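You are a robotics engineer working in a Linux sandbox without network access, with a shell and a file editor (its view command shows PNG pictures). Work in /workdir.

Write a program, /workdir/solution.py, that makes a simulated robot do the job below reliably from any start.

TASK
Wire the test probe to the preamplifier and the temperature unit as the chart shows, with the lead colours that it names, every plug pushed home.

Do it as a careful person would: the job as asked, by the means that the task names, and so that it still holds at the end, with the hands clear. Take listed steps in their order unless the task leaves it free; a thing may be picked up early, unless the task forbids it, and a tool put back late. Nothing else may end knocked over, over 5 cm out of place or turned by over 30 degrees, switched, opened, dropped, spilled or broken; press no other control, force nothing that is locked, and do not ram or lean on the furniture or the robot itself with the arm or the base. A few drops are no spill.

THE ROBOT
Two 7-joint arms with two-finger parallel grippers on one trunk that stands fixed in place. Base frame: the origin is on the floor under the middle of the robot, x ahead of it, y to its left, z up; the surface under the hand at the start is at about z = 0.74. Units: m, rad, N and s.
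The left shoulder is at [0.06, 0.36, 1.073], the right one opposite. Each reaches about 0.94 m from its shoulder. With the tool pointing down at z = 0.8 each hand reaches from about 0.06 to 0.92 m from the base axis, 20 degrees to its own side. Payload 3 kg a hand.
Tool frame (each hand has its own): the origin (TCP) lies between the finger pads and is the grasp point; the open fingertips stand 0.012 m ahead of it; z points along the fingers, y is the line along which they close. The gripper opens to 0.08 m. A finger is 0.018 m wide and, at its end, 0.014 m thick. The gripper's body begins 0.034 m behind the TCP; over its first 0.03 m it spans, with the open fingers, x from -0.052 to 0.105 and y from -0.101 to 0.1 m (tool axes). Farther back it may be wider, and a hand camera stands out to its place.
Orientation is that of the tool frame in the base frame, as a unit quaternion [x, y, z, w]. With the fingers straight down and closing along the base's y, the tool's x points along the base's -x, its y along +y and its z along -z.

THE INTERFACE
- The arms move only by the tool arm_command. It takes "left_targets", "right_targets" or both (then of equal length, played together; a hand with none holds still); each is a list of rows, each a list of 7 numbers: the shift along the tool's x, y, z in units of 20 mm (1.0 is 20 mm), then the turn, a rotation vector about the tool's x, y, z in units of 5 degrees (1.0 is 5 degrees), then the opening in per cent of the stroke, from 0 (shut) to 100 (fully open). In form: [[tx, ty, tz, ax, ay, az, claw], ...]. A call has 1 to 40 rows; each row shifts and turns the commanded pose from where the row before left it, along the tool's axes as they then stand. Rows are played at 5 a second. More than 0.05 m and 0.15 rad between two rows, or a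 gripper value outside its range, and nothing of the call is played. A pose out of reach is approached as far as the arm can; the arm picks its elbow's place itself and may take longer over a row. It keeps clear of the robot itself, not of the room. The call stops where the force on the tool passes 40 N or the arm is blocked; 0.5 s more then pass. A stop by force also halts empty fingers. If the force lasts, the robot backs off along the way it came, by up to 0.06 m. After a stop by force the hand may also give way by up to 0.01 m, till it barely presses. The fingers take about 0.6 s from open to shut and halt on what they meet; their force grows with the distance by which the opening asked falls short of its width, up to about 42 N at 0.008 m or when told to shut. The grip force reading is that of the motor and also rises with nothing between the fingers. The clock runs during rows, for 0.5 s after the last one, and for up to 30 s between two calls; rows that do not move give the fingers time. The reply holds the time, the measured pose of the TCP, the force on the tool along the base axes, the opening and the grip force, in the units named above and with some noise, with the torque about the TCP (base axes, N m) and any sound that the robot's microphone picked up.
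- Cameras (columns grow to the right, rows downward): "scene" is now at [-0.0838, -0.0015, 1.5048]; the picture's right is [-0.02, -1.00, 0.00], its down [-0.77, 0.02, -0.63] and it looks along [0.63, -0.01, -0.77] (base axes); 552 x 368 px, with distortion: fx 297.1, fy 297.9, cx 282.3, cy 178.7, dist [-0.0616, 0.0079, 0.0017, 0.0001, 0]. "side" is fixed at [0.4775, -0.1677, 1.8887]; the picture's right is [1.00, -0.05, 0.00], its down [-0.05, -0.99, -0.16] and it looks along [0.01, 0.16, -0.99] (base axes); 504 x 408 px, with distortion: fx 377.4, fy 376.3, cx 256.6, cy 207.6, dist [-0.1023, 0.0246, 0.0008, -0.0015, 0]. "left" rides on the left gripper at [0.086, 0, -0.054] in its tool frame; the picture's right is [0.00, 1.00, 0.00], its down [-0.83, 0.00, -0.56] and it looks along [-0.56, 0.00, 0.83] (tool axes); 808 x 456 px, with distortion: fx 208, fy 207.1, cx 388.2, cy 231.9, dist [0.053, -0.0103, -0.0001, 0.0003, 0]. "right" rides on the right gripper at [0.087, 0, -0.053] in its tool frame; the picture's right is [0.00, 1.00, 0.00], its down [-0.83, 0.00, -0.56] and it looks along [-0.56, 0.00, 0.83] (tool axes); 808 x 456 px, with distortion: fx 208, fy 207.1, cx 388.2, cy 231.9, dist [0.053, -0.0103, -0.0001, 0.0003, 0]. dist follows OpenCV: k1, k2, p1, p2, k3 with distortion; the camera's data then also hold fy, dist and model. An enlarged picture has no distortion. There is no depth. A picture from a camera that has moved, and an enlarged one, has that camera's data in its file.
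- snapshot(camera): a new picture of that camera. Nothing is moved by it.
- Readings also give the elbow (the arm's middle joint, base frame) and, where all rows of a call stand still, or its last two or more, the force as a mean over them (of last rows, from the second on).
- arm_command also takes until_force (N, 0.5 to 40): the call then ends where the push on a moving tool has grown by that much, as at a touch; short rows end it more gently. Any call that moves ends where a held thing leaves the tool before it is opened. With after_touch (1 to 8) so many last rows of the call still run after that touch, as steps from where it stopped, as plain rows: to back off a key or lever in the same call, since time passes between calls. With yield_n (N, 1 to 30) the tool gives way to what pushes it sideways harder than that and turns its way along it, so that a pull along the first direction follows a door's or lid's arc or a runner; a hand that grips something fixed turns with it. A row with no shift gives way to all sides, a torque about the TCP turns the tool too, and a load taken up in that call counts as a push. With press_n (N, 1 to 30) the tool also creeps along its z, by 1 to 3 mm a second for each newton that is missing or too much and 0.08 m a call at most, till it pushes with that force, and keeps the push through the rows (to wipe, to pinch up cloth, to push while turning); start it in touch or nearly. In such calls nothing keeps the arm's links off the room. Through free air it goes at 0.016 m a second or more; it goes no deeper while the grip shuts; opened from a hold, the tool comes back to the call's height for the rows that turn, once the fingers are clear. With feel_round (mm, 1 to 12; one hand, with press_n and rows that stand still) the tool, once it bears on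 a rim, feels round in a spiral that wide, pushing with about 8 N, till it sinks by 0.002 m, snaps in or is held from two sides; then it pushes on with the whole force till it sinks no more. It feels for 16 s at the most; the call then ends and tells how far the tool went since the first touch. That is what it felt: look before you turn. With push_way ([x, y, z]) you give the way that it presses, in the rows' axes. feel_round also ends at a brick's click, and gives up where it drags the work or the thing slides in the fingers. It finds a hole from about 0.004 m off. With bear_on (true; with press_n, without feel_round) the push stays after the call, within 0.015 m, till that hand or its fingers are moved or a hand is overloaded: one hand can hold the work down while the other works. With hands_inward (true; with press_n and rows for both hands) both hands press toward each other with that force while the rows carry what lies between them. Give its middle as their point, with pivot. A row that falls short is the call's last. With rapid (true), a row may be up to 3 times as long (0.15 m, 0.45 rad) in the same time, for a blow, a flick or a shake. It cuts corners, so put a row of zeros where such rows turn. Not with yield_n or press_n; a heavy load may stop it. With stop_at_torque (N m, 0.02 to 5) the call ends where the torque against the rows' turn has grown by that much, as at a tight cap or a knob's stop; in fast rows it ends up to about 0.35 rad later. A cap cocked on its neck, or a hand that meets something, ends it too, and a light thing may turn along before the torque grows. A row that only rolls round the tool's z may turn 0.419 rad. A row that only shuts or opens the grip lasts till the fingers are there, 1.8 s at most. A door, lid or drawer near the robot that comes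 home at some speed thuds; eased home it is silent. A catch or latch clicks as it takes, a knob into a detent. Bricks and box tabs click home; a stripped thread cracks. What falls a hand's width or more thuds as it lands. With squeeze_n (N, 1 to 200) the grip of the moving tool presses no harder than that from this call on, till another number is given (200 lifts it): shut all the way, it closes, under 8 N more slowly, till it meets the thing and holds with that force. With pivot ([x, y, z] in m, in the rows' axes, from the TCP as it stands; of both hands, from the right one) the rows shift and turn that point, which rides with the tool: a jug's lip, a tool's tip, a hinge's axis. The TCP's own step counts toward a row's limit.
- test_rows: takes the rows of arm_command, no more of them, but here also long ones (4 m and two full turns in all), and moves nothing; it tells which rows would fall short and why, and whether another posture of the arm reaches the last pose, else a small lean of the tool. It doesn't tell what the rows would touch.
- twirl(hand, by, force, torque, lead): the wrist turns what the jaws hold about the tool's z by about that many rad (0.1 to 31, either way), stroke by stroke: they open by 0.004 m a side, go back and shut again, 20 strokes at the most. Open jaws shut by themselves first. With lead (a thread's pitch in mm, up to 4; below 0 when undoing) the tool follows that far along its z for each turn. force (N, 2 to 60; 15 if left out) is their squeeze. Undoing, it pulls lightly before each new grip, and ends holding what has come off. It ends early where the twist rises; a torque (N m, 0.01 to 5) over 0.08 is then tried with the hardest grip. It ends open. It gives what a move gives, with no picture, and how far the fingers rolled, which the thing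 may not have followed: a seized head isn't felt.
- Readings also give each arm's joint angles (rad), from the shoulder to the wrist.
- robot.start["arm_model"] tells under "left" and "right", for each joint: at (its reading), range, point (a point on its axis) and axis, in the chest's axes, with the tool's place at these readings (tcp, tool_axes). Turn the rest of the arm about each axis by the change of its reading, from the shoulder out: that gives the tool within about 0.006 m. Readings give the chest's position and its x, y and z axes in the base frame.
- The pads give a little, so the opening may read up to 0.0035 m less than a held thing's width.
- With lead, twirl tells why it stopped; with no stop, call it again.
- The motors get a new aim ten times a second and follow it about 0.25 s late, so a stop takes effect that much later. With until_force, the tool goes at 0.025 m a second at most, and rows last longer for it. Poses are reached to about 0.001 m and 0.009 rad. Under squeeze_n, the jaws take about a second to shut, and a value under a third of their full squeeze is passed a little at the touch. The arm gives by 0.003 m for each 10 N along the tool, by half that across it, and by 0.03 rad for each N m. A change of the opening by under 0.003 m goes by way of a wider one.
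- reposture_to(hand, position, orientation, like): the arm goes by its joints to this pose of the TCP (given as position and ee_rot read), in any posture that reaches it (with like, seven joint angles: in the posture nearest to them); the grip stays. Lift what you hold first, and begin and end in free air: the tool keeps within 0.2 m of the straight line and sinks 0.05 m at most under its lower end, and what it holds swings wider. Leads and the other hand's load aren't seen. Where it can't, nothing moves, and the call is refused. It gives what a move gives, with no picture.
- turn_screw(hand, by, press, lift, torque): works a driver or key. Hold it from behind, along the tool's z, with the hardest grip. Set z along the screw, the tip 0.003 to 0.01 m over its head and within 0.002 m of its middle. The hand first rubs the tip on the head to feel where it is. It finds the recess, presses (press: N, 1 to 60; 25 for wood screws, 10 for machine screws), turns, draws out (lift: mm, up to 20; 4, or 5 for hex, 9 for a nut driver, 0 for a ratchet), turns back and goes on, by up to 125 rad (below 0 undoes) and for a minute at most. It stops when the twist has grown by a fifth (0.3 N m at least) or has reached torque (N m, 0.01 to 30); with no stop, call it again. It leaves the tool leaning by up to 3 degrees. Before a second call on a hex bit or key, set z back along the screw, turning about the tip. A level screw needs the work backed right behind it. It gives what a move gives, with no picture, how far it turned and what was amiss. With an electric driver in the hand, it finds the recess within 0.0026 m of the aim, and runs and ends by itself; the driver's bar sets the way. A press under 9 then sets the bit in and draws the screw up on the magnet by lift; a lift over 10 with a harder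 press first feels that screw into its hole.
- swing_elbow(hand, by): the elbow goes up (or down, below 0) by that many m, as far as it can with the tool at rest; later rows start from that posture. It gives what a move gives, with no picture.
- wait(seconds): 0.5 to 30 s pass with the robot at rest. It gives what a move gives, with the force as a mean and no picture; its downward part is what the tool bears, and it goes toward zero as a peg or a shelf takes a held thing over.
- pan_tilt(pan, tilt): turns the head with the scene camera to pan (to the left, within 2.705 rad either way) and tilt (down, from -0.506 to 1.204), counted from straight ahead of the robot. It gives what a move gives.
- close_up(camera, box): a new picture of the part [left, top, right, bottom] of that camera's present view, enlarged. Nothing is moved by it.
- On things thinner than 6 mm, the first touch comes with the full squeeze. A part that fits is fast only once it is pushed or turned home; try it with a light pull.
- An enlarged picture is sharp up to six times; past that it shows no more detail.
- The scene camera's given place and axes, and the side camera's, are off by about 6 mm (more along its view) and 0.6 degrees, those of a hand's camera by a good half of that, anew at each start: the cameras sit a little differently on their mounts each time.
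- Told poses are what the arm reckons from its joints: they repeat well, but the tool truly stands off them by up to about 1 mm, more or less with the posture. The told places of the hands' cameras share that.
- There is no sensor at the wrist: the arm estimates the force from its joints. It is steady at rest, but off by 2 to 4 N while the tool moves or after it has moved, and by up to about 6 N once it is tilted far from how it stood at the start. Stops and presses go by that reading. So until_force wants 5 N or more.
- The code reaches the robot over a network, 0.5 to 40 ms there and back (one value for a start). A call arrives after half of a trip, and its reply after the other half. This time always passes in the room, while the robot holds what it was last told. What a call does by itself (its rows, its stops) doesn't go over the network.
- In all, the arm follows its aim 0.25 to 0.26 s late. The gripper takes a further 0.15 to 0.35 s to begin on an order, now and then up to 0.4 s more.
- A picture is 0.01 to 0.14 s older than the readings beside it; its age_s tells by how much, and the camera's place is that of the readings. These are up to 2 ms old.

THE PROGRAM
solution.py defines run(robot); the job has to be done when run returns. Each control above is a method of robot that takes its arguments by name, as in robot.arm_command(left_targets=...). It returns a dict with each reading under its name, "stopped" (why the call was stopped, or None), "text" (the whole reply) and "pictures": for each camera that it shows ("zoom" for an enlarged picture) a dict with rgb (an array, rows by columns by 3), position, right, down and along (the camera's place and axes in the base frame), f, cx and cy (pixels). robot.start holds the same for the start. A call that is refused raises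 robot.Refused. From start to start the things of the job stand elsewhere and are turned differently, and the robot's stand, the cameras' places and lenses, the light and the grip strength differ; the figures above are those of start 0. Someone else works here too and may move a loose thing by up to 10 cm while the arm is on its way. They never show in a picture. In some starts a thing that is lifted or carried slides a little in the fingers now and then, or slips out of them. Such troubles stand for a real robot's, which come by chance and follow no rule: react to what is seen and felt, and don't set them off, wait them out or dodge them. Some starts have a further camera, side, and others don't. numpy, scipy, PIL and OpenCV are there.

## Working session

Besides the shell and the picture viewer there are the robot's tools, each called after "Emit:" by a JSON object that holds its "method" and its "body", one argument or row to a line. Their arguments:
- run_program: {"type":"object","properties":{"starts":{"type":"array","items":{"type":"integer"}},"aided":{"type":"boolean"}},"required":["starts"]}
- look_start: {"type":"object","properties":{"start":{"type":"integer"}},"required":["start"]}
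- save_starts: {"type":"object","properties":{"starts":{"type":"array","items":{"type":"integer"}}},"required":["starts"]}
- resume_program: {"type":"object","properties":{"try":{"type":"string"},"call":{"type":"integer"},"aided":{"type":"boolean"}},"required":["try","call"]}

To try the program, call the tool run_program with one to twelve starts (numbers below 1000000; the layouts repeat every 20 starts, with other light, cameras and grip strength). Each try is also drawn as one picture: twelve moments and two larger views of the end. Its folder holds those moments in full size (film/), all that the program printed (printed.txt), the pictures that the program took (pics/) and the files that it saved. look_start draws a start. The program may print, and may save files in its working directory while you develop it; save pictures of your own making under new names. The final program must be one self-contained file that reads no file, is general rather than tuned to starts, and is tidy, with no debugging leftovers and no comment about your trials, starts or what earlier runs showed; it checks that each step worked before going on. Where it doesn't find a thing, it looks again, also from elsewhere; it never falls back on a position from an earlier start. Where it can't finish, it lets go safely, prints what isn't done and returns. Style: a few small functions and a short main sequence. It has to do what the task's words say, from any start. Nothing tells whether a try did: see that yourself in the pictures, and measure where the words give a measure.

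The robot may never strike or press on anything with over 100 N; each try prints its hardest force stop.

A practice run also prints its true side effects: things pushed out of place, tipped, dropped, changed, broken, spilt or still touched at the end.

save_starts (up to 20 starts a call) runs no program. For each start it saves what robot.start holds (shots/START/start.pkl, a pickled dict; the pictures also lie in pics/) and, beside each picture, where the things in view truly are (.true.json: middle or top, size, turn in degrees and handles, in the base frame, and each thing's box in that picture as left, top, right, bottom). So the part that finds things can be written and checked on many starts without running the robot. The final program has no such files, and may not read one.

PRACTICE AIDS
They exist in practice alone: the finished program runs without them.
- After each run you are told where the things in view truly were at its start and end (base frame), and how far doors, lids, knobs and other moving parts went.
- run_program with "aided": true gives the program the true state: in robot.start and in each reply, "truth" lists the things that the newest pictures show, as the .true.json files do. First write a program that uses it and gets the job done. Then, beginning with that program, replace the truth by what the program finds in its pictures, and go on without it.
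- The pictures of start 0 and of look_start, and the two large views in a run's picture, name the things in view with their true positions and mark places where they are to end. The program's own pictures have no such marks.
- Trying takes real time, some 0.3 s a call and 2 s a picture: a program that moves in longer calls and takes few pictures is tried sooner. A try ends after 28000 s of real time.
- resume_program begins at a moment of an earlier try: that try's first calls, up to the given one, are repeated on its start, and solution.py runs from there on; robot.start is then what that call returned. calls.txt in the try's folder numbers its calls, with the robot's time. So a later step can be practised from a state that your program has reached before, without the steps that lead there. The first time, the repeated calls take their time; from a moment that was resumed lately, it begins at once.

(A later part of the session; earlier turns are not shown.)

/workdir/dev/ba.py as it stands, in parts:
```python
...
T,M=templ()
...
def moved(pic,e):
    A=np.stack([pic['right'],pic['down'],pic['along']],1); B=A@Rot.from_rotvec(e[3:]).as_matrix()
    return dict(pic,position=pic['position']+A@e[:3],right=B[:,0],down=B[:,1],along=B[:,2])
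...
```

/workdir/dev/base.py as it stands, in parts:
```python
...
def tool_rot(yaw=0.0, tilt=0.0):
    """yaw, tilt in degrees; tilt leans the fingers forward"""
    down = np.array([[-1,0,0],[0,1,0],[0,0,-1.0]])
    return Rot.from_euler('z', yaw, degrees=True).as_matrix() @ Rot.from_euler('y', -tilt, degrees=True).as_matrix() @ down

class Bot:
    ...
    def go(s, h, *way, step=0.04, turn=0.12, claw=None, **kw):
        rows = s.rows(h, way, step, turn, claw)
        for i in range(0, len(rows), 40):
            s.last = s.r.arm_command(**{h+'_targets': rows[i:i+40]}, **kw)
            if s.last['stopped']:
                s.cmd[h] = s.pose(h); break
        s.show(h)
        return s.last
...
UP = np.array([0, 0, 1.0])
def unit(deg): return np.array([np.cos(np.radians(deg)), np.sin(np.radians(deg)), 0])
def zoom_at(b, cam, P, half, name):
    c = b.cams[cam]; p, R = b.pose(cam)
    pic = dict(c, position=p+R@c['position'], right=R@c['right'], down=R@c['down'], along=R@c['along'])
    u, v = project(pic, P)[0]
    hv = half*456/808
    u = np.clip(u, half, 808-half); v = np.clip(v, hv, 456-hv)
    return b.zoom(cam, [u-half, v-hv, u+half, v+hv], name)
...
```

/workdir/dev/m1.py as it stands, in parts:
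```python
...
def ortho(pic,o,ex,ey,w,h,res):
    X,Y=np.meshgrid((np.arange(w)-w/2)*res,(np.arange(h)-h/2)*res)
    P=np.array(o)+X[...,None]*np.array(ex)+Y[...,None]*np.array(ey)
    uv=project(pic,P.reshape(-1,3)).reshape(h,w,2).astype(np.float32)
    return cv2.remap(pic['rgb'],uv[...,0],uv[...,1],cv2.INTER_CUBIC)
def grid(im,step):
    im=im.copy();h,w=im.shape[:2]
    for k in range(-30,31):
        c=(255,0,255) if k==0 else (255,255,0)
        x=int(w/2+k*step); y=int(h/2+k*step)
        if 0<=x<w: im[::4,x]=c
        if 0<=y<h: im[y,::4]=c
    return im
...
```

```bash
cd /workdir; R=$(ls -d runs/* | tail -1); cut -c1-900 $R/log.txt
```

```text
{'stopped': None, 'text': 'right hand would fall short: row 2, 3 (row 2: the arm is stretched; short by 0.225 m and 0.0 rad; another posture of the arm reaches the last pose)', 'right hand would fall short': 'row 2, 3 (row 2: the arm is stretched; short by 0.225 m and 0.0 rad; another posture of the arm reaches the last pose)', 'truth': [{'name': 'blue lead', 'centre': [0.381, 0.192, 0.743], 'corners': [[0.306, 0.218, 0.742], [0.34, 0.128, 0.742], [0.503, 0.162, 0.748], [0.464, 0.287, 0.748]], 'top_z': 0.748}, {'name': 'blue plug', 'centre': [0.485, 0.294, 0.748], 'size': [0.016, 0.016, 0.05], 'yaw': -73.0, 'tilt': 90, 'foot_top_z': [0.74, 0.756]}, {'name': 'blue plug', 'centre': [0.525, 0.168, 0.748], 'size': [0.016, 0.016, 0.05], 'yaw': -73.0, 'tilt': 90, 'foot_top_z': [0.74, 0.756]}, {'name': 'red lead', 'centre': [0.399, 0.036, 0.743], 'corners': [[0.326, 0.008, 0.742], [0.491, -0.04
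TEST 0 0 0 0
     [('plug', [0.622, -0.258, 0.785], -15.0, 91), ('unit', [0.724, -0.322, 0.793], -15.0, 0)]
-0.002 in -4.7 lat 0.0 z 0.4 F -8.1 -2.3 -1.1 None
0.002 in -1.6 lat -0.8 z 1.7 F 0.4 0.2 0.5 None
0.005 in 0.7 lat -0.1 z 1.5 F -11.2 -6.4 4.9 None
0.008 in 1.0 lat -0.0 z 1.4 F -19.4 -9.2 5.6 None
0.011 in 6.0 lat -0.7 z 0.2 F -15.4 -6.9 3.4 None
0.013 in 6.2 lat -0.8 z 0.2 F -20.1 -8.5 5.0 None
0.015 in 9.1 lat -0.3 z 0.5 F 0.2 0.1 2.0 snap
     [('plug', [0.645, -0.265, 0.786], -14.0, 88), ('unit', [0.724, -0.322, 0.793], -15.0, 0)]
TEST 1 0 0 0
     [('plug', [0.622, -0.257, 0.785], -15.0, 88), ('unit', [0.724, -0.322, 0.793], -15.0, 0)]
-0.002 in -2.4 lat 0.1 z -0.9 F -0.7 -0.1 0.7 None
0.002 in 1.5 lat 0.4 z -0.9 F -1.2 0.9 -0.1 None
0.005 in 2.1 lat 0.1 z -0.6 F -7.1 -0.8 1.8 None
0.008 in 5.3 lat -0.4 z 0.2 F -9.2 -2.4 2.1 None
0.011 in 7.2 lat -0.8 z 0.1 F -13.0 -3.2 1.2 None
0.013 in 8.3 lat -0.6 z -0.0 F -15.7 -5.5 2.1 None
0.015 in 9.4 lat -1.2 z -0.2 F -18.2 -7.1 2.2 snap
     [('plug', [0.646, -0.265, 0.785], -14.0, 90), ('unit', [0.724, -0.322, 0.793], -15.0, 0)]
TEST 2 0 0 0
     [('plug', [0.621, -0.256, 0.785], -15.0, 89), ('unit', [0.724, -0.322, 0.793], -15.0, 0)]
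-0.002 in -3.6 lat 0.3 z -0.6 F -2.1 0.2 -0.9 None
0.002 in 0.7 lat 0.3 z -0.7 F -2.7 0.4 -0.7 None
0.005 in 3.5 lat -1.3 z -0.2 F -4.8 -2.2 -0.5 None
0.008 in 4.7 lat -1.2 z -0.1 F -8.2 -2.8 -0.3 None
0.011 in 6.1 lat -1.5 z -0.2 F -13.7 -2.9 0.8 None
0.013 in 7.5 lat -1.7 z -0.4 F -14.6 -4.7 0.8 None
0.015 in 9.0 lat -2.0 z -0.4 F -19.0 -7.4 1.3 snap
     [('plug', [0.645, -0.264, 0.785], -14.0, 90), ('unit', [0.724, -0.322, 0.793], -15.0, 0)]
TEST 0 -1.5 0 0
     [('plug', [0.621, -0.258, 0.784], -15.0, 90), ('unit', [0.724, -0.322, 0.793], -15.0, 0)]
-0.002 in -4.0 lat -0.2 z 0.7 F 0.4 -0.6 -0.7 None
0.002 in -0.9 lat 0.4 z -0.0 F 0.9 -1.0 0.1 None
0.005 in 1.7 lat 0.3 z 0.7 F -0.4 1.6 0.6 None
0.008 in 4.0 lat 0.4 z 0.6 F -3.2 2.0 -0.2 None
0.011 in 5.6 lat 0.4 z 0.9 F -8.0 1.4 0.4 None
0.013 in 7.5 lat 0.2 z 0.8 F -9.2 -0.1 0.1 None
0.015 in 8.6 lat -0.0 z 0.7 F -14.2 -1.9 1.6 None
0.017 in 10.1 lat -0.3 z 0.6 F -14.3 -2.1 1.9 snap
     [('plug', [0.646, -0.265, 0.784], -14.0, 91), ('unit', [0.724, -0.322, 0.793], -15.0, 0)]
TEST 0 2 0 0
     [('plug', [0.62, -0.257, 0.788], -15.0, 91), ('unit', [0.724, -0.322, 0.793], -15.0, 0)]
-0.002 in -4.2 lat 0.6 z -0.6 F -0.9 -1.0 -0.6 None
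0.002 in -0.5 lat 0.3 z -0.2 F -0.5 -1.5 -0.2 None
0.005 in 1.8 lat 0.1 z -0.9 F -1.9 -0.6 -1.0 None
0.008 in 3.7 lat 0.3 z -1.7 F -4.7 -0.4 -4.1 None
0.011 in 5.5 lat 0.3 z -1.7 F -9.2 -1.0 -3.7 None
0.013 in 6.5 lat 0.2 z -1.6 F -12.7 -1.7 -3.1 None
0.015 in 8.9 lat 0.0 z -1.8 F -12.6 -2.7 -4.0 None
0.017 in 9.3 lat -0.2 z -1.9 F -16.8 -3.6 -3.2 snap
     [('plug', [0.645, -0.265, 0.785], -14.0, 89), ('unit', [0.724, -0.322, 0.793], -15.0, 0)]
TEST 0 0 4 0
     [('plug', [0.62, -0.259, 0.785], -11.0, 90), ('unit', [0.724, -0.322, 0.793], -15.0, 0)]
-0.002 in -4.9 lat -0.4 z -0.4 F -0.7 0.0 -1.1 None
0.002 in -0.9 lat -0.8 z -0.5 F -0.8 0.3 -0.6 None
0.005 in 2.1 lat 0.2 z -0.1 F -2.8 2.3 0.2 None
0.008 in 3.7 lat 0.5 z 0.1 F -4.4 2.2 -0.2 None
0.011 in 5.5 lat 0.5 z 0.1 F -9.2 1.4 0.2 None
0.013 in 6.2 lat 0.5 z 0.4 F -11.4 1.0 0.6 None
0.015 in 8.6 lat 0.6 z -0.0 F -9.6 2.2 0.0 None
0.017 in 9.7 lat 0.6 z -0.0 F -13.5 1.6 1.3 snap
     [('plug', [0.646, -0.266, 0.785], -11.0, 89), ('unit', [0.724, -0.322, 0.793], -15.0, 0)]
TEST 0 0 0 5
     [('plug', [0.62, -0.259, 0.783], -15.0, 95), ('unit', [0.724, -0.322, 0.793], -15.0, 0)]
-0.002 in -3.7 lat -0.6 z -0.9 F -1.2 0.9 -0.8 None
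0.002 in 0.1 lat -1.1 z -1.1 F -1.2 1.0 -0.5 None
0.005 in 2.2 lat -0.0 z -0.2 F -1.9 1.9 0.7 None
0.008 in 4.4 lat 0.1 z -0.3 F -6.0 0.3 2.2 None
0.011 in 5.8 lat 0.1 z -0.3 F -11.8 0.3 3.4 None
0.013 in 6.4 lat 0.1 z -0.2 F -14.5 -0.7 4.2 None
0.015 in 9.3 lat 0.1 z 0.1 F -13.0 0.1 4.7 snap
     [('plug', [0.645, -0.264, 0.783], -14.0, 95), ('unit', [0.724, -0.322, 0.793], -15.0, 0)]
TEST -3 0 0 0
     [('plug', [0.618, -0.262, 0.784], -15.0, 90), ('unit', [0.724, -0.322, 0.793], -15.0, 0)]
-0.002 in -5.1 lat -0.4 z -1.3 F 0.8 -0.6 -0.3 None
0.002 in -1.9 lat -0.7 z -1.6 F 0.2 -1.1 -0.5 None
0.005 in 1.0 lat -0.4 z -1.1 F -1.2 -0.4 -0.2 None
0.008 in 1.3 lat -0.3 z -1.2 F -9.4 -1.4 1.2 None
0.011 in 1.5 lat -0.3 z -1.2 F -18.3 -2.2 2.5 None
0.013 in 1.5 lat -0.3 z -1.2 F -24.0 -3.8 3.6 None
0.015 in 7.1 lat 3.2 z -0.3 F -9.4 3.7 2.1 None
0.017 in 9.5 lat 3.0 z -0.4 F -9.1 2.5 1.9 None
     [('plug', [0.645, -0.264, 0.785], -14.0, 91), ('unit', [0.725, -0.322, 0.793], -16.0, 0)]
['stopped', 'text', 'time', 'left_position', 'left_ee_rot', 'left_wrist_force', 'left_ft_torque', 'left_gripper_width', 'left_grip_force', 'left_joint angles', 'left_elbow', 'right_position', 'right_ee_rot', 'right_wrist_force', 'right_ft_torque', 'right_gripper_width', 'right_grip_force', 'right_joint angles', 'right_elbow', "right joints allow a turn about the tool's z of", 'chest position', 'chest axes', 'head pan, tilt', 'stops so far', 'truth', 'pictures']
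```

```bash
cd /workdir; cat dev/base.py > solution.py; cat >> solution.py <<'EOF'

def run(robot):
    b = Bot(robot)
    b.go('right', ([0.40, -0.30, 1.10], tool_rot(90, 56)), claw=100)
    b.go('right', ([0.40, -0.25, 1.10], tool_rot(90, 56)))
    cam = b.cmd['right'][0] + b.cmd['right'][1] @ np.array([0.0866, 0, -0.0537])
    P = cam + np.array([0, 0.50, -0.05])
    for k, (yw, tl) in enumerate([(0, 0), (-90, 0), (90, 0), (-90, 90)]):
        if k == 3: b.go('left', (P, tool_rot(0, 0)))
        b.go('left', (P + (0.05*UP if k == 3 else 0), tool_rot(yw, tl)), claw=18)
        zoom_at(b, 'right', P + 0.05*UP, 80, f'h{k}')
EOF
```

```text
(no output)
```

Emit:
{"method": "run_program", "body": {
  "starts": [0]
}}

```text
start 0: the program ran to its end; ended at 23 s after 11 calls; force stops 0; side effects: none; picture: runs/007_start0/film.png
truly, at the start (base frame, m): blue lead middle [0.381, 0.192, 0.743]; blue plug middle [0.485, 0.294, 0.748], turned -73.0 degrees; blue plug middle [0.525, 0.168, 0.748], turned -73.0 degrees; red lead middle [0.399, 0.036, 0.743]; red plug middle [0.539, 0.076, 0.748], turned -101.0 degrees; red plug middle [0.513, -0.054, 0.748], turned -102.0 degrees; yellow lead middle [0.362, -0.055, 0.744]; yellow plug middle [0.497, -0.01, 0.748], turned -100.0 degrees; yellow plug middle [0.484, -0.141, 0.748], turned -99.0 degrees; green lead middle [0.413, -0.199, 0.743]; green plug middle [0.562, -0.177, 0.748], turned -113.0 degrees; green plug middle [0.511, -0.298, 0.748], turned -113.0 degrees; preamplifier middle [0.699, 0.181, 0.793], turned -82.0 degrees; temperature unit middle [0.724, -0.322, 0.793], turned -105.0 degrees; test probe middle [0.707, -0.088, 0.88], turned -85.0 degrees; wiring chart middle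 [0.899, 0.19, 0.903], turned -90.0 degrees
truly, at the end (base frame, m): blue lead middle [0.381, 0.192, 0.743]; blue plug middle [0.485, 0.294, 0.748], turned -73.0 degrees; blue plug middle [0.525, 0.168, 0.748], turned -73.0 degrees; red lead middle [0.399, 0.036, 0.743]; red plug middle [0.539, 0.076, 0.748], turned -101.0 degrees; red plug middle [0.513, -0.054, 0.748], turned -102.0 degrees; yellow lead middle [0.362, -0.055, 0.744]; yellow plug middle [0.497, -0.01, 0.748], turned -100.0 degrees; yellow plug middle [0.484, -0.141, 0.748], turned -99.0 degrees; green lead middle [0.413, -0.199, 0.743]; green plug middle [0.562, -0.177, 0.748], turned -113.0 degrees; green plug middle [0.511, -0.298, 0.748], turned -113.0 degrees; preamplifier middle [0.699, 0.181, 0.793], turned -82.0 degrees; test probe middle [0.707, -0.088, 0.88], turned -85.0 degrees
```

```bash
cd /workdir; R=$(ls -d runs/* | tail -1); cat > dev/h1.py <<EOF
import sys; sys.path.insert(0,'dev')
from ba import *
e=pickle.load(open('dev/cal.pkl','rb'))[0,'right']
ims=[]
for k,(o,ex,ey) in enumerate([([0,0,-.06],[1,0,0],[0,0,1]),([0,0,-.06],[0,1,0],[0,0,1]),([0,0,-.06],[0,1,0],[0,0,1]),([0,0,-.05],[0,1,0],[1,0,0])]):
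    pic,L=pickle.load(open(f'$R/h{k}.pkl','rb')); p=np.array(L['left_position']); Rt=Rot.from_quat(L['left_ee_rot']).as_matrix()
    print((Rt.T@(pic['position']-p)))
    ims.append(grid(ortho(moved(pic,e),p+Rt@o,Rt@ex,Rt@ey,780,560,0.001/3),30))
cv2.imwrite('v/m.png',np.vstack([np.hstack(ims[:2]),np.hstack(ims[2:])])[...,::-1])
EOF
python3 dev/h1.py
```

```text
[ 0.   -0.5  -0.05]
[-0.5   0.   -0.05]
[ 0.5  -0.   -0.05]
[0.  0.  0.5]
```

View /workdir/v/m.png

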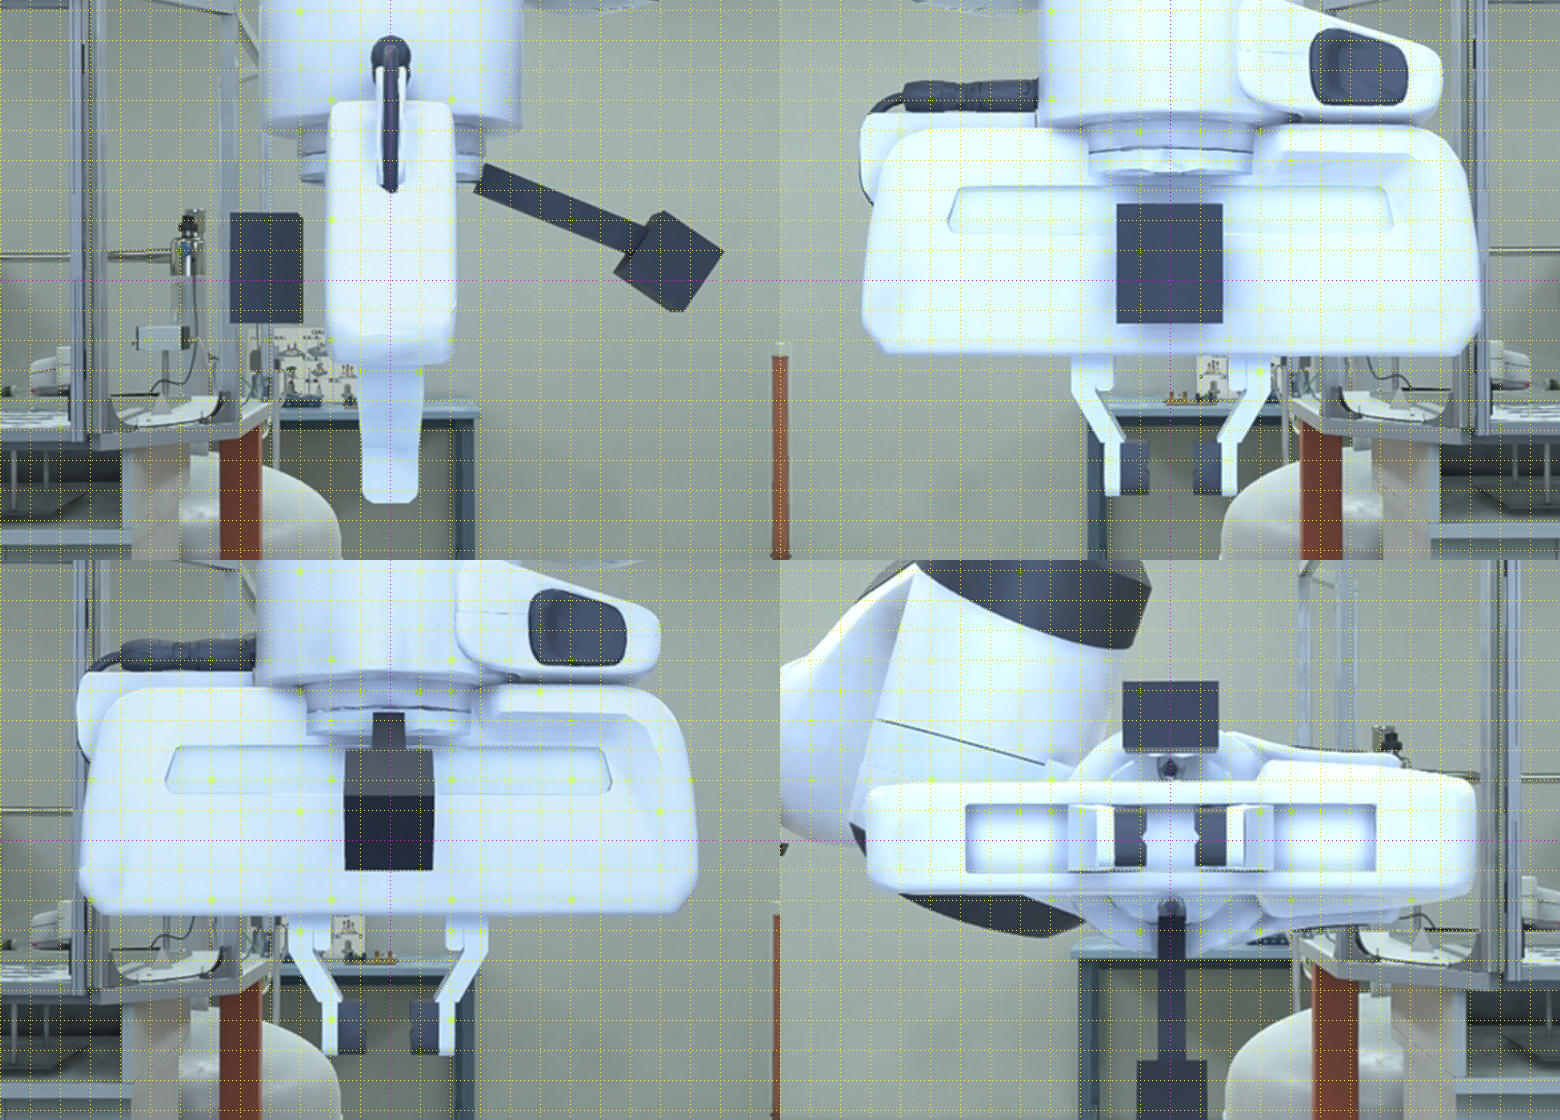

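```bash
cd /workdir; df -h . | tail -1; cat > dev/p1.py <<'EOF'
import sys; sys.path.insert(0,'dev')
from ba import *
cal=pickle.load(open('dev/cal.pkl','rb'))
L=lambda n: pickle.load(open(n+'.pkl','rb'))[0]
bias=np.array([0.0013,0.0001,0])
a=grid(ortho(moved(L('runs/002_start0/a_plug'),cal[0,'left']),np.array([0.525,0.168,0.748])+bias,unit(17),unit(-73),800,300,0.0001),50)
b=grid(ortho(moved(L('runs/005_start0/b2'),cal[0,'right']),np.array([0.539,0.076,0.748])+bias,unit(-11),-UP,800,300,0.0001),50)
ims=[np.hstack([a,b])]
row=[]
for st,n,k,h in ((0,'test probe',6,'left'),(0,'preamplifier',7,'left'),(0,'temperature unit',6,'left'),(4,'temperature unit',6,'right')):
    tr={t['name']:t for f in glob.glob(f'shots/{st}/pics/*.true.json') for t in json.load(open(f))['things']}
    yaw=tr[n]['yaw']+90; F=np.array(tr[n]['centre'])-tr[n]['size'][1]/2*unit(yaw); F[2]=0.785
    row.append(grid(ortho(moved(L(f'runs/004_start{st}/{h}_v{k}'),cal[st,h]),F+bias,unit(yaw-90),-UP,800,440,0.001/3),30))
ims+=[np.hstack(row[:2]),np.hstack(row[2:])]
cv2.imwrite('v/m.png',np.vstack(ims)[...,::-1])
EOF
python3 dev/p1.py
```

```text
/dev/vda        252G  1.8G   80G   3% /
```

View /workdir/v/m.png

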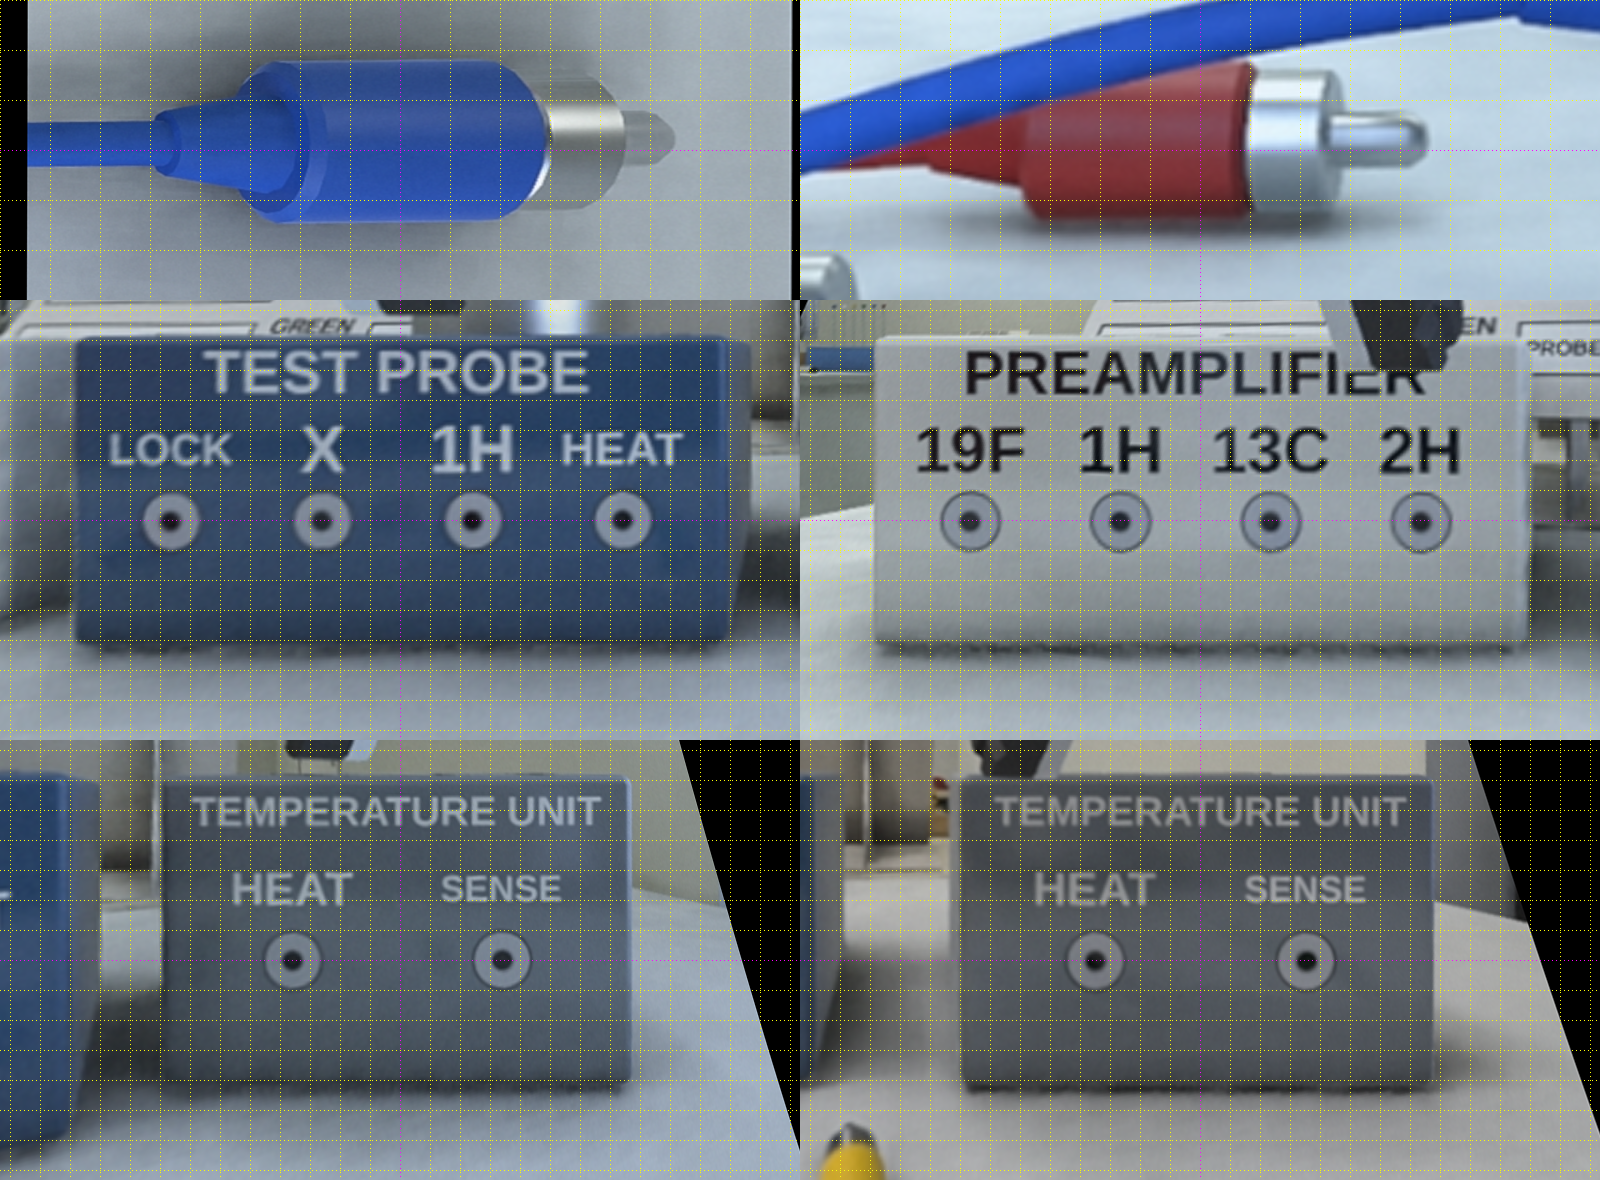

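```bash
cd /workdir; ls; ls dev runs v | head -120; cat dev/base.py; cat dev/m1.py; cat dev/ba.py; cat dev/f1.py; cat dev/mont.py
```

```text
dev
pics
runs
shots
solution.py
start0
v
dev:
ba.py
base.py
cal.pkl
f1.py
h1.py
m1.py
mont.py
p1.py

runs:
002_start0
003_start0
004_start0
004_start3
004_start4
004_start8
005_start0
006_start0
007_start0

v:
m.png
m2.png
scenes0.png
scenes1.png
scenes2.png
scenes3.png
import time, pickle
LOG = open('log.txt', 'w') if __name__ not in ('base',) else None
def log(*a): print(*a, file=LOG, flush=True)
import numpy as np, cv2
from scipy.spatial.transform import Rotation as Rot, Slerp

def tool_rot(yaw=0.0, tilt=0.0):
    """yaw, tilt in degrees; tilt leans the fingers forward"""
    down = np.array([[-1,0,0],[0,1,0],[0,0,-1.0]])
    return Rot.from_euler('z', yaw, degrees=True).as_matrix() @ Rot.from_euler('y', -tilt, degrees=True).as_matrix() @ down

class Bot:
    def __init__(s, robot):
        s.r = robot; s.last = robot.start
        s.claw = {h: min(100, robot.start[h+'_gripper_width']/0.08*100) for h in ('left','right')}
        s.cmd = {h: s.pose(h) for h in ('left','right')}
        s.cams = {}
        for h in ('left', 'right'):
            p, R = s.pose(h); c = robot.start['pictures'][h]
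            s.cams[h] = dict(c, position=R.T@(c['position']-p), right=R.T@c['right'], down=R.T@c['down'], along=R.T@c['along'])
    def pose(s, h):
        return np.array(s.last[h+'_position']), Rot.from_quat(s.last[h+'_ee_rot']).as_matrix()
    def rows(s, h, way, step=0.04, turn=0.12, claw=None):
        p, R = s.cmd[h]; out = []
        if claw is not None: s.claw[h] = claw
        for q, Q in way:
            q = np.array(q, float)
            if Q is None: Q = R
            rv = Rot.from_matrix(R.T @ Q).as_rotvec()
            n = max(1, int(np.ceil(max(np.linalg.norm(q-p)/step, np.linalg.norm(rv)/turn))))
            d = (q-p)/n
            for i in range(n):
                out.append([*(R.T@d/0.02), *(np.degrees(rv/n)/5), s.claw[h]])
                R = R @ Rot.from_rotvec(rv/n).as_matrix()
            p = q
        s.cmd[h] = (p, R)
        return [[float(x) for x in r] for r in out]
    def go(s, h, *way, step=0.04, turn=0.12, claw=None, **kw):
        rows = s.rows(h, way, step, turn, claw)
        for i in range(0, len(rows), 40):
            s.last = s.r.arm_command(**{h+'_targets': rows[i:i+40]}, **kw)
            if s.last['stopped']:
                s.cmd[h] = s.pose(h); break
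        s.show(h)
        return s.last
    def show(s, h):
        L = s.last
        log(f"t={L['time']:.1f} {h} p={L[h+'_position']} q={L[h+'_ee_rot']} F={L[h+'_wrist_force']} T={L[h+'_ft_torque']} w={L[h+'_gripper_width']} g={L[h+'_grip_force']} stop={L['stopped']} {[l for l in L['text'].split(chr(10)) if not l.startswith(('left_','right_','chest','head','time','left j','right j'))]}")
    def save(s, name, pic):
        pickle.dump((pic, {k: v for k, v in s.last.items() if k != 'pictures'}), open(name+'.pkl', 'wb'))
        cv2.imwrite(name+'.png', pic['rgb'][..., ::-1])
    def snap(s, cam, name):
        r = s.r.snapshot(camera=cam); pic = r['pictures'][cam]; s.save(name, pic); return pic
    def zoom(s, cam, box, name):
        r = s.r.close_up(camera=cam, box=[int(b) for b in box]); pic = r['pictures']['zoom']; s.save(name, pic); return pic

def project(pic, P):
    d = np.atleast_2d(P) - pic['position']
    x, y, z = d@pic['right'], d@pic['down'], d@pic['along']
    x, y = x/z, y/z
    k1,k2,p1,p2,k3 = pic.get('dist', [0]*5)
    r2 = x*x+y*y; g = 1+k1*r2+k2*r2*r2+k3*r2**3
    xd = x*g+2*p1*x*y+p2*(r2+2*x*x); yd = y*g+p1*(r2+2*y*y)+2*p2*x*y
    return np.stack([pic['f']*xd+pic['cx'], pic.get('fy', pic['f'])*yd+pic['cy']], -1)

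UP = np.array([0, 0, 1.0])
def unit(deg): return np.array([np.cos(np.radians(deg)), np.sin(np.radians(deg)), 0])
def zoom_at(b, cam, P, half, name):
    c = b.cams[cam]; p, R = b.pose(cam)
    pic = dict(c, position=p+R@c['position'], right=R@c['right'], down=R@c['down'], along=R@c['along'])
    u, v = project(pic, P)[0]
    hv = half*456/808
    u = np.clip(u, half, 808-half); v = np.clip(v, hv, 456-hv)
    return b.zoom(cam, [u-half, v-hv, u+half, v+hv], name)
def thing(robot, name): return [t for t in robot.start['truth'] if t['name'] == name]
import sys; sys.path.insert(0,'dev')
from base import *
def ray(pic,uv):
    uv=np.atleast_2d(np.array(uv,float))
    K=np.array([[pic['f'],0,pic['cx']],[0,pic.get('fy',pic['f']),pic['cy']],[0,0,1]])
    xy=cv2.undistortPoints(uv[:,None],K,np.array(pic.get('dist',np.zeros(5)),float))[:,0]
    return xy[:,:1]*pic['right']+xy[:,1:]*pic['down']+pic['along']
def hit(pic,uv,p0,n):
    d=ray(pic,uv); t=((np.array(p0)-pic['position'])@n)/(d@n); return pic['position']+t[:,None]*d
def ortho(pic,o,ex,ey,w,h,res):
    X,Y=np.meshgrid((np.arange(w)-w/2)*res,(np.arange(h)-h/2)*res)
    P=np.array(o)+X[...,None]*np.array(ex)+Y[...,None]*np.array(ey)
    uv=project(pic,P.reshape(-1,3)).reshape(h,w,2).astype(np.float32)
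    return cv2.remap(pic['rgb'],uv[...,0],uv[...,1],cv2.INTER_CUBIC)
def grid(im,step):
    im=im.copy();h,w=im.shape[:2]
    for k in range(-30,31):
        c=(255,0,255) if k==0 else (255,255,0)
        x=int(w/2+k*step); y=int(h/2+k*step)
        if 0<=x<w: im[::4,x]=c
        if 0<=y<h: im[y,::4]=c
    return im
if __name__=='__main__':
    R='runs/002_start0/'
    L=lambda n: pickle.load(open(R+n+'.pkl','rb'))[0]
    a=np.radians(17); u=np.array([np.cos(a),np.sin(a),0]); v=np.array([np.sin(a),-np.cos(a),0])
    im1=grid(ortho(L('a_plug'),[0.525,0.168,0.748],u,v,800,400,0.0001),50)
    a=np.radians(8); u=np.array([np.cos(a),np.sin(a),0]); v=np.array([np.sin(a),-np.cos(a),0])
    o=np.array([0.699,0.181,0.79])-0.075*u
    im2=grid(ortho(L('b_left'),o,v,[0,0,-1],800,400,0.000333),30)
    im3=grid(ortho(L('a_left'),o,v,[0,0,-1],800,400,0.000333),30)
    a=np.radians(5); u=np.array([np.cos(a),np.sin(a),0]); v=np.array([np.sin(a),-np.cos(a),0])
    o=np.array([0.707,-0.088,0.79])-0.07*u
    im4=grid(ortho(L('b_left'),o,v,[0,0,-1],800,400,0.000333),30)
    im5=grid(ortho(L('c_hand'),[0.4987,0.0999,0.9504+0.06],[1,0,0],[0,0,-1],800,400,0.0005),20)
    im6=grid(ortho(L('c_hand'),[0.4987,0.0999-0.04,0.9504+0.06],[1,0,0],[0,0,-1],800,400,0.0005),20)
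    cv2.imwrite('v/m.png',np.vstack([np.hstack([im1,im2]),np.hstack([im3,im4]),np.hstack([im5,im6])])[...,::-1])
import sys, json, glob; sys.path.insert(0,'dev')
from m1 import *
from scipy.optimize import least_squares
np.set_printoptions(precision=2,suppress=True,linewidth=200)
RES=0.0004
def templ():
    g=np.arange(-27,28)*RES; r=np.hypot(*np.meshgrid(g,g))
    t=np.where(r<0.0034,0,1.0).astype(np.float32); t[(r>0.0093)]=0.3
    return cv2.GaussianBlur(t,(0,0),1.5),(r<0.0102).astype(np.float32)
T,M=templ()
def find(pic,P,yaw):
    v=unit(yaw-90)
    if (P-pic['position'])@pic['along']<0.03: return None
    uv=project(pic,P)[0]
    if not(10<uv[0]<798 and 10<uv[1]<446): return None
    if abs((P-pic['position'])@unit(yaw))/np.linalg.norm(P-pic['position'])<0.55 or np.linalg.norm(P-pic['position'])>0.36: return None
    im=ortho(pic,P,v,-UP,130,130,RES).astype(np.float32).mean(2)
    c=np.nan_to_num(cv2.matchTemplate(im,T,cv2.TM_CCOEFF_NORMED,mask=M))
    _,m,_,(x,y)=cv2.minMaxLoc(c)
    if m<0.72 or not(0<x<c.shape[1]-1 and 0<y<c.shape[0]-1): return None
    dx=0.5*(c[y,x-1]-c[y,x+1])/(c[y,x-1]-2*m+c[y,x+1]); dy=0.5*(c[y-1,x]-c[y+1,x])/(c[y-1,x]-2*m+c[y+1,x])
    Q=P+(x+dx+27-65)*RES*v-(y+dy+27-65)*RES*UP
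    return project(pic,Q)[0],m
def moved(pic,e):
    A=np.stack([pic['right'],pic['down'],pic['along']],1); B=A@Rot.from_rotvec(e[3:]).as_matrix()
    return dict(pic,position=pic['position']+A@e[:3],right=B[:,0],down=B[:,1],along=B[:,2])
OUT={}
if __name__=='__main__':
  for st in (0,3,4,8):
    R=f'runs/004_start{st}/'
    tr={t['name']:t for f in glob.glob(f'shots/{st}/pics/*.true.json') for t in json.load(open(f))['things']}
    socks=[]
    for n,d,offs in (('preamplifier',.075,(-.075,-.025,.025,.075)),('test probe',.07,(-.075,-.025,.025,.075)),('temperature unit',.075,(-.035,.035))):
        yaw=tr[n]['yaw']+90; F=np.array(tr[n]['centre'])-d*unit(yaw); F[2]=0.79
        socks+=[(F+o*unit(yaw-90),yaw) for o in offs]
    for h in ('left','right'):
        obs=[]; mounts=[]
        for k in range(9):
            pic,L=pickle.load(open(R+f'{h}_v{k}.pkl','rb'))
            Rt=Rot.from_quat(L[h+'_ee_rot']).as_matrix()
            mounts.append((Rt,pic['position']-L[h+'_position']))
            for j,(P,yaw) in enumerate(socks):
                r=find(pic,P,yaw)
                if r: obs.append((pic,j,r[0],r[1]))
        A=np.vstack([np.hstack([Rt,np.eye(3)]) for Rt,_ in mounts]); bb=np.concatenate([d for _,d in mounts])
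        sol=np.linalg.lstsq(A,bb,rcond=None)[0]
        def res(x):
            return np.concatenate([project(moved(p,x[:6]),socks[j][0]+x[6+3*j:9+3*j])[0]-uv for p,j,uv,_ in obs]+[x[6:]*5])
        s=least_squares(res,np.zeros(36),loss='soft_l1',f_scale=0.3,x_scale=0.003)
        r=s.fun[:2*len(obs)]
        print(st,h,'n',len(obs),'med',np.median(abs(r)).round(2),'rms',r.std().round(2),'cam',s.x[:3]*1000,np.degrees(s.x[3:6]),'mount/bias',sol*1000,(A@sol-bb).std().round(5))
        D=s.x[6:].reshape(-1,3)
        print('    dz',D[:,2]*1000,'\n    dn',np.array([d@unit(y) for d,(_,y) in zip(D,socks)])*1000,'\n    dv',np.array([d@unit(y-90) for d,(_,y) in zip(D,socks)])*1000)
        OUT[st,h]=s.x[:6]
  pickle.dump(OUT,open('dev/cal.pkl','wb'))
import sys; sys.path.insert(0,'dev')
from ba import *
cal=pickle.load(open('dev/cal.pkl','rb'))
A0=np.array([[0,1,0],[-0.8272,0,-0.5619],[-0.5619,0,0.8272]]).T
def intool(pic,e):
    p=dict(pic,position=np.array([0.0866,0,-0.0537]),right=A0[:,0],down=A0[:,1],along=A0[:,2])
    return moved(p,e)
if __name__=='__main__':
    rows=[]
    for (st,h),e in list(cal.items())[:8:2]+[list(cal.items())[7]]:
        row=[]
        for k in (0,1,2):
            pic,L=pickle.load(open(f'runs/004_start{st}/{h}_f{k}.pkl','rb'))
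            w=L[h+'_gripper_width']
            if k<2: print(st,h,w,(Rot.from_quat(L[h+'_ee_rot']).as_matrix().T@pic['along']).round(3)*100)
            for sg in (-1,1):
                row.append(grid(ortho(intool(pic,e),[0.009,sg*(w/2+0.005),0],[0,sg,0],[0,0,-1],260,300,0.000125),40))
        rows.append(np.hstack(row))
    cv2.imwrite('v/m.png',(np.vstack(rows)[...,::-1]/255.)**0.6*255)
import sys, cv2, numpy as np
# usage: mont.py out cols width files...
out, cols, w = sys.argv[1], int(sys.argv[2]), int(sys.argv[3])
ims=[]
for f in sys.argv[4:]:
    im=cv2.imread(f)
    if im is None: continue
    im=cv2.resize(im,(w,int(im.shape[0]*w/im.shape[1])),interpolation=cv2.INTER_AREA if im.shape[1]>w else cv2.INTER_CUBIC)
    cv2.putText(im,'/'.join(f.split('/')[-2:])[:-4],(5,16),0,0.5,(255,0,255),1)
    ims.append(im)
h=max(i.shape[0] for i in ims)
ims=[np.vstack([i,np.zeros((h-i.shape[0],w,3),np.uint8)]) for i in ims]
while len(ims)%cols: ims.append(np.zeros_like(ims[0]))
cv2.imwrite(out,np.vstack([np.hstack(ims[i:i+cols]) for i in range(0,len(ims),cols)]))
```

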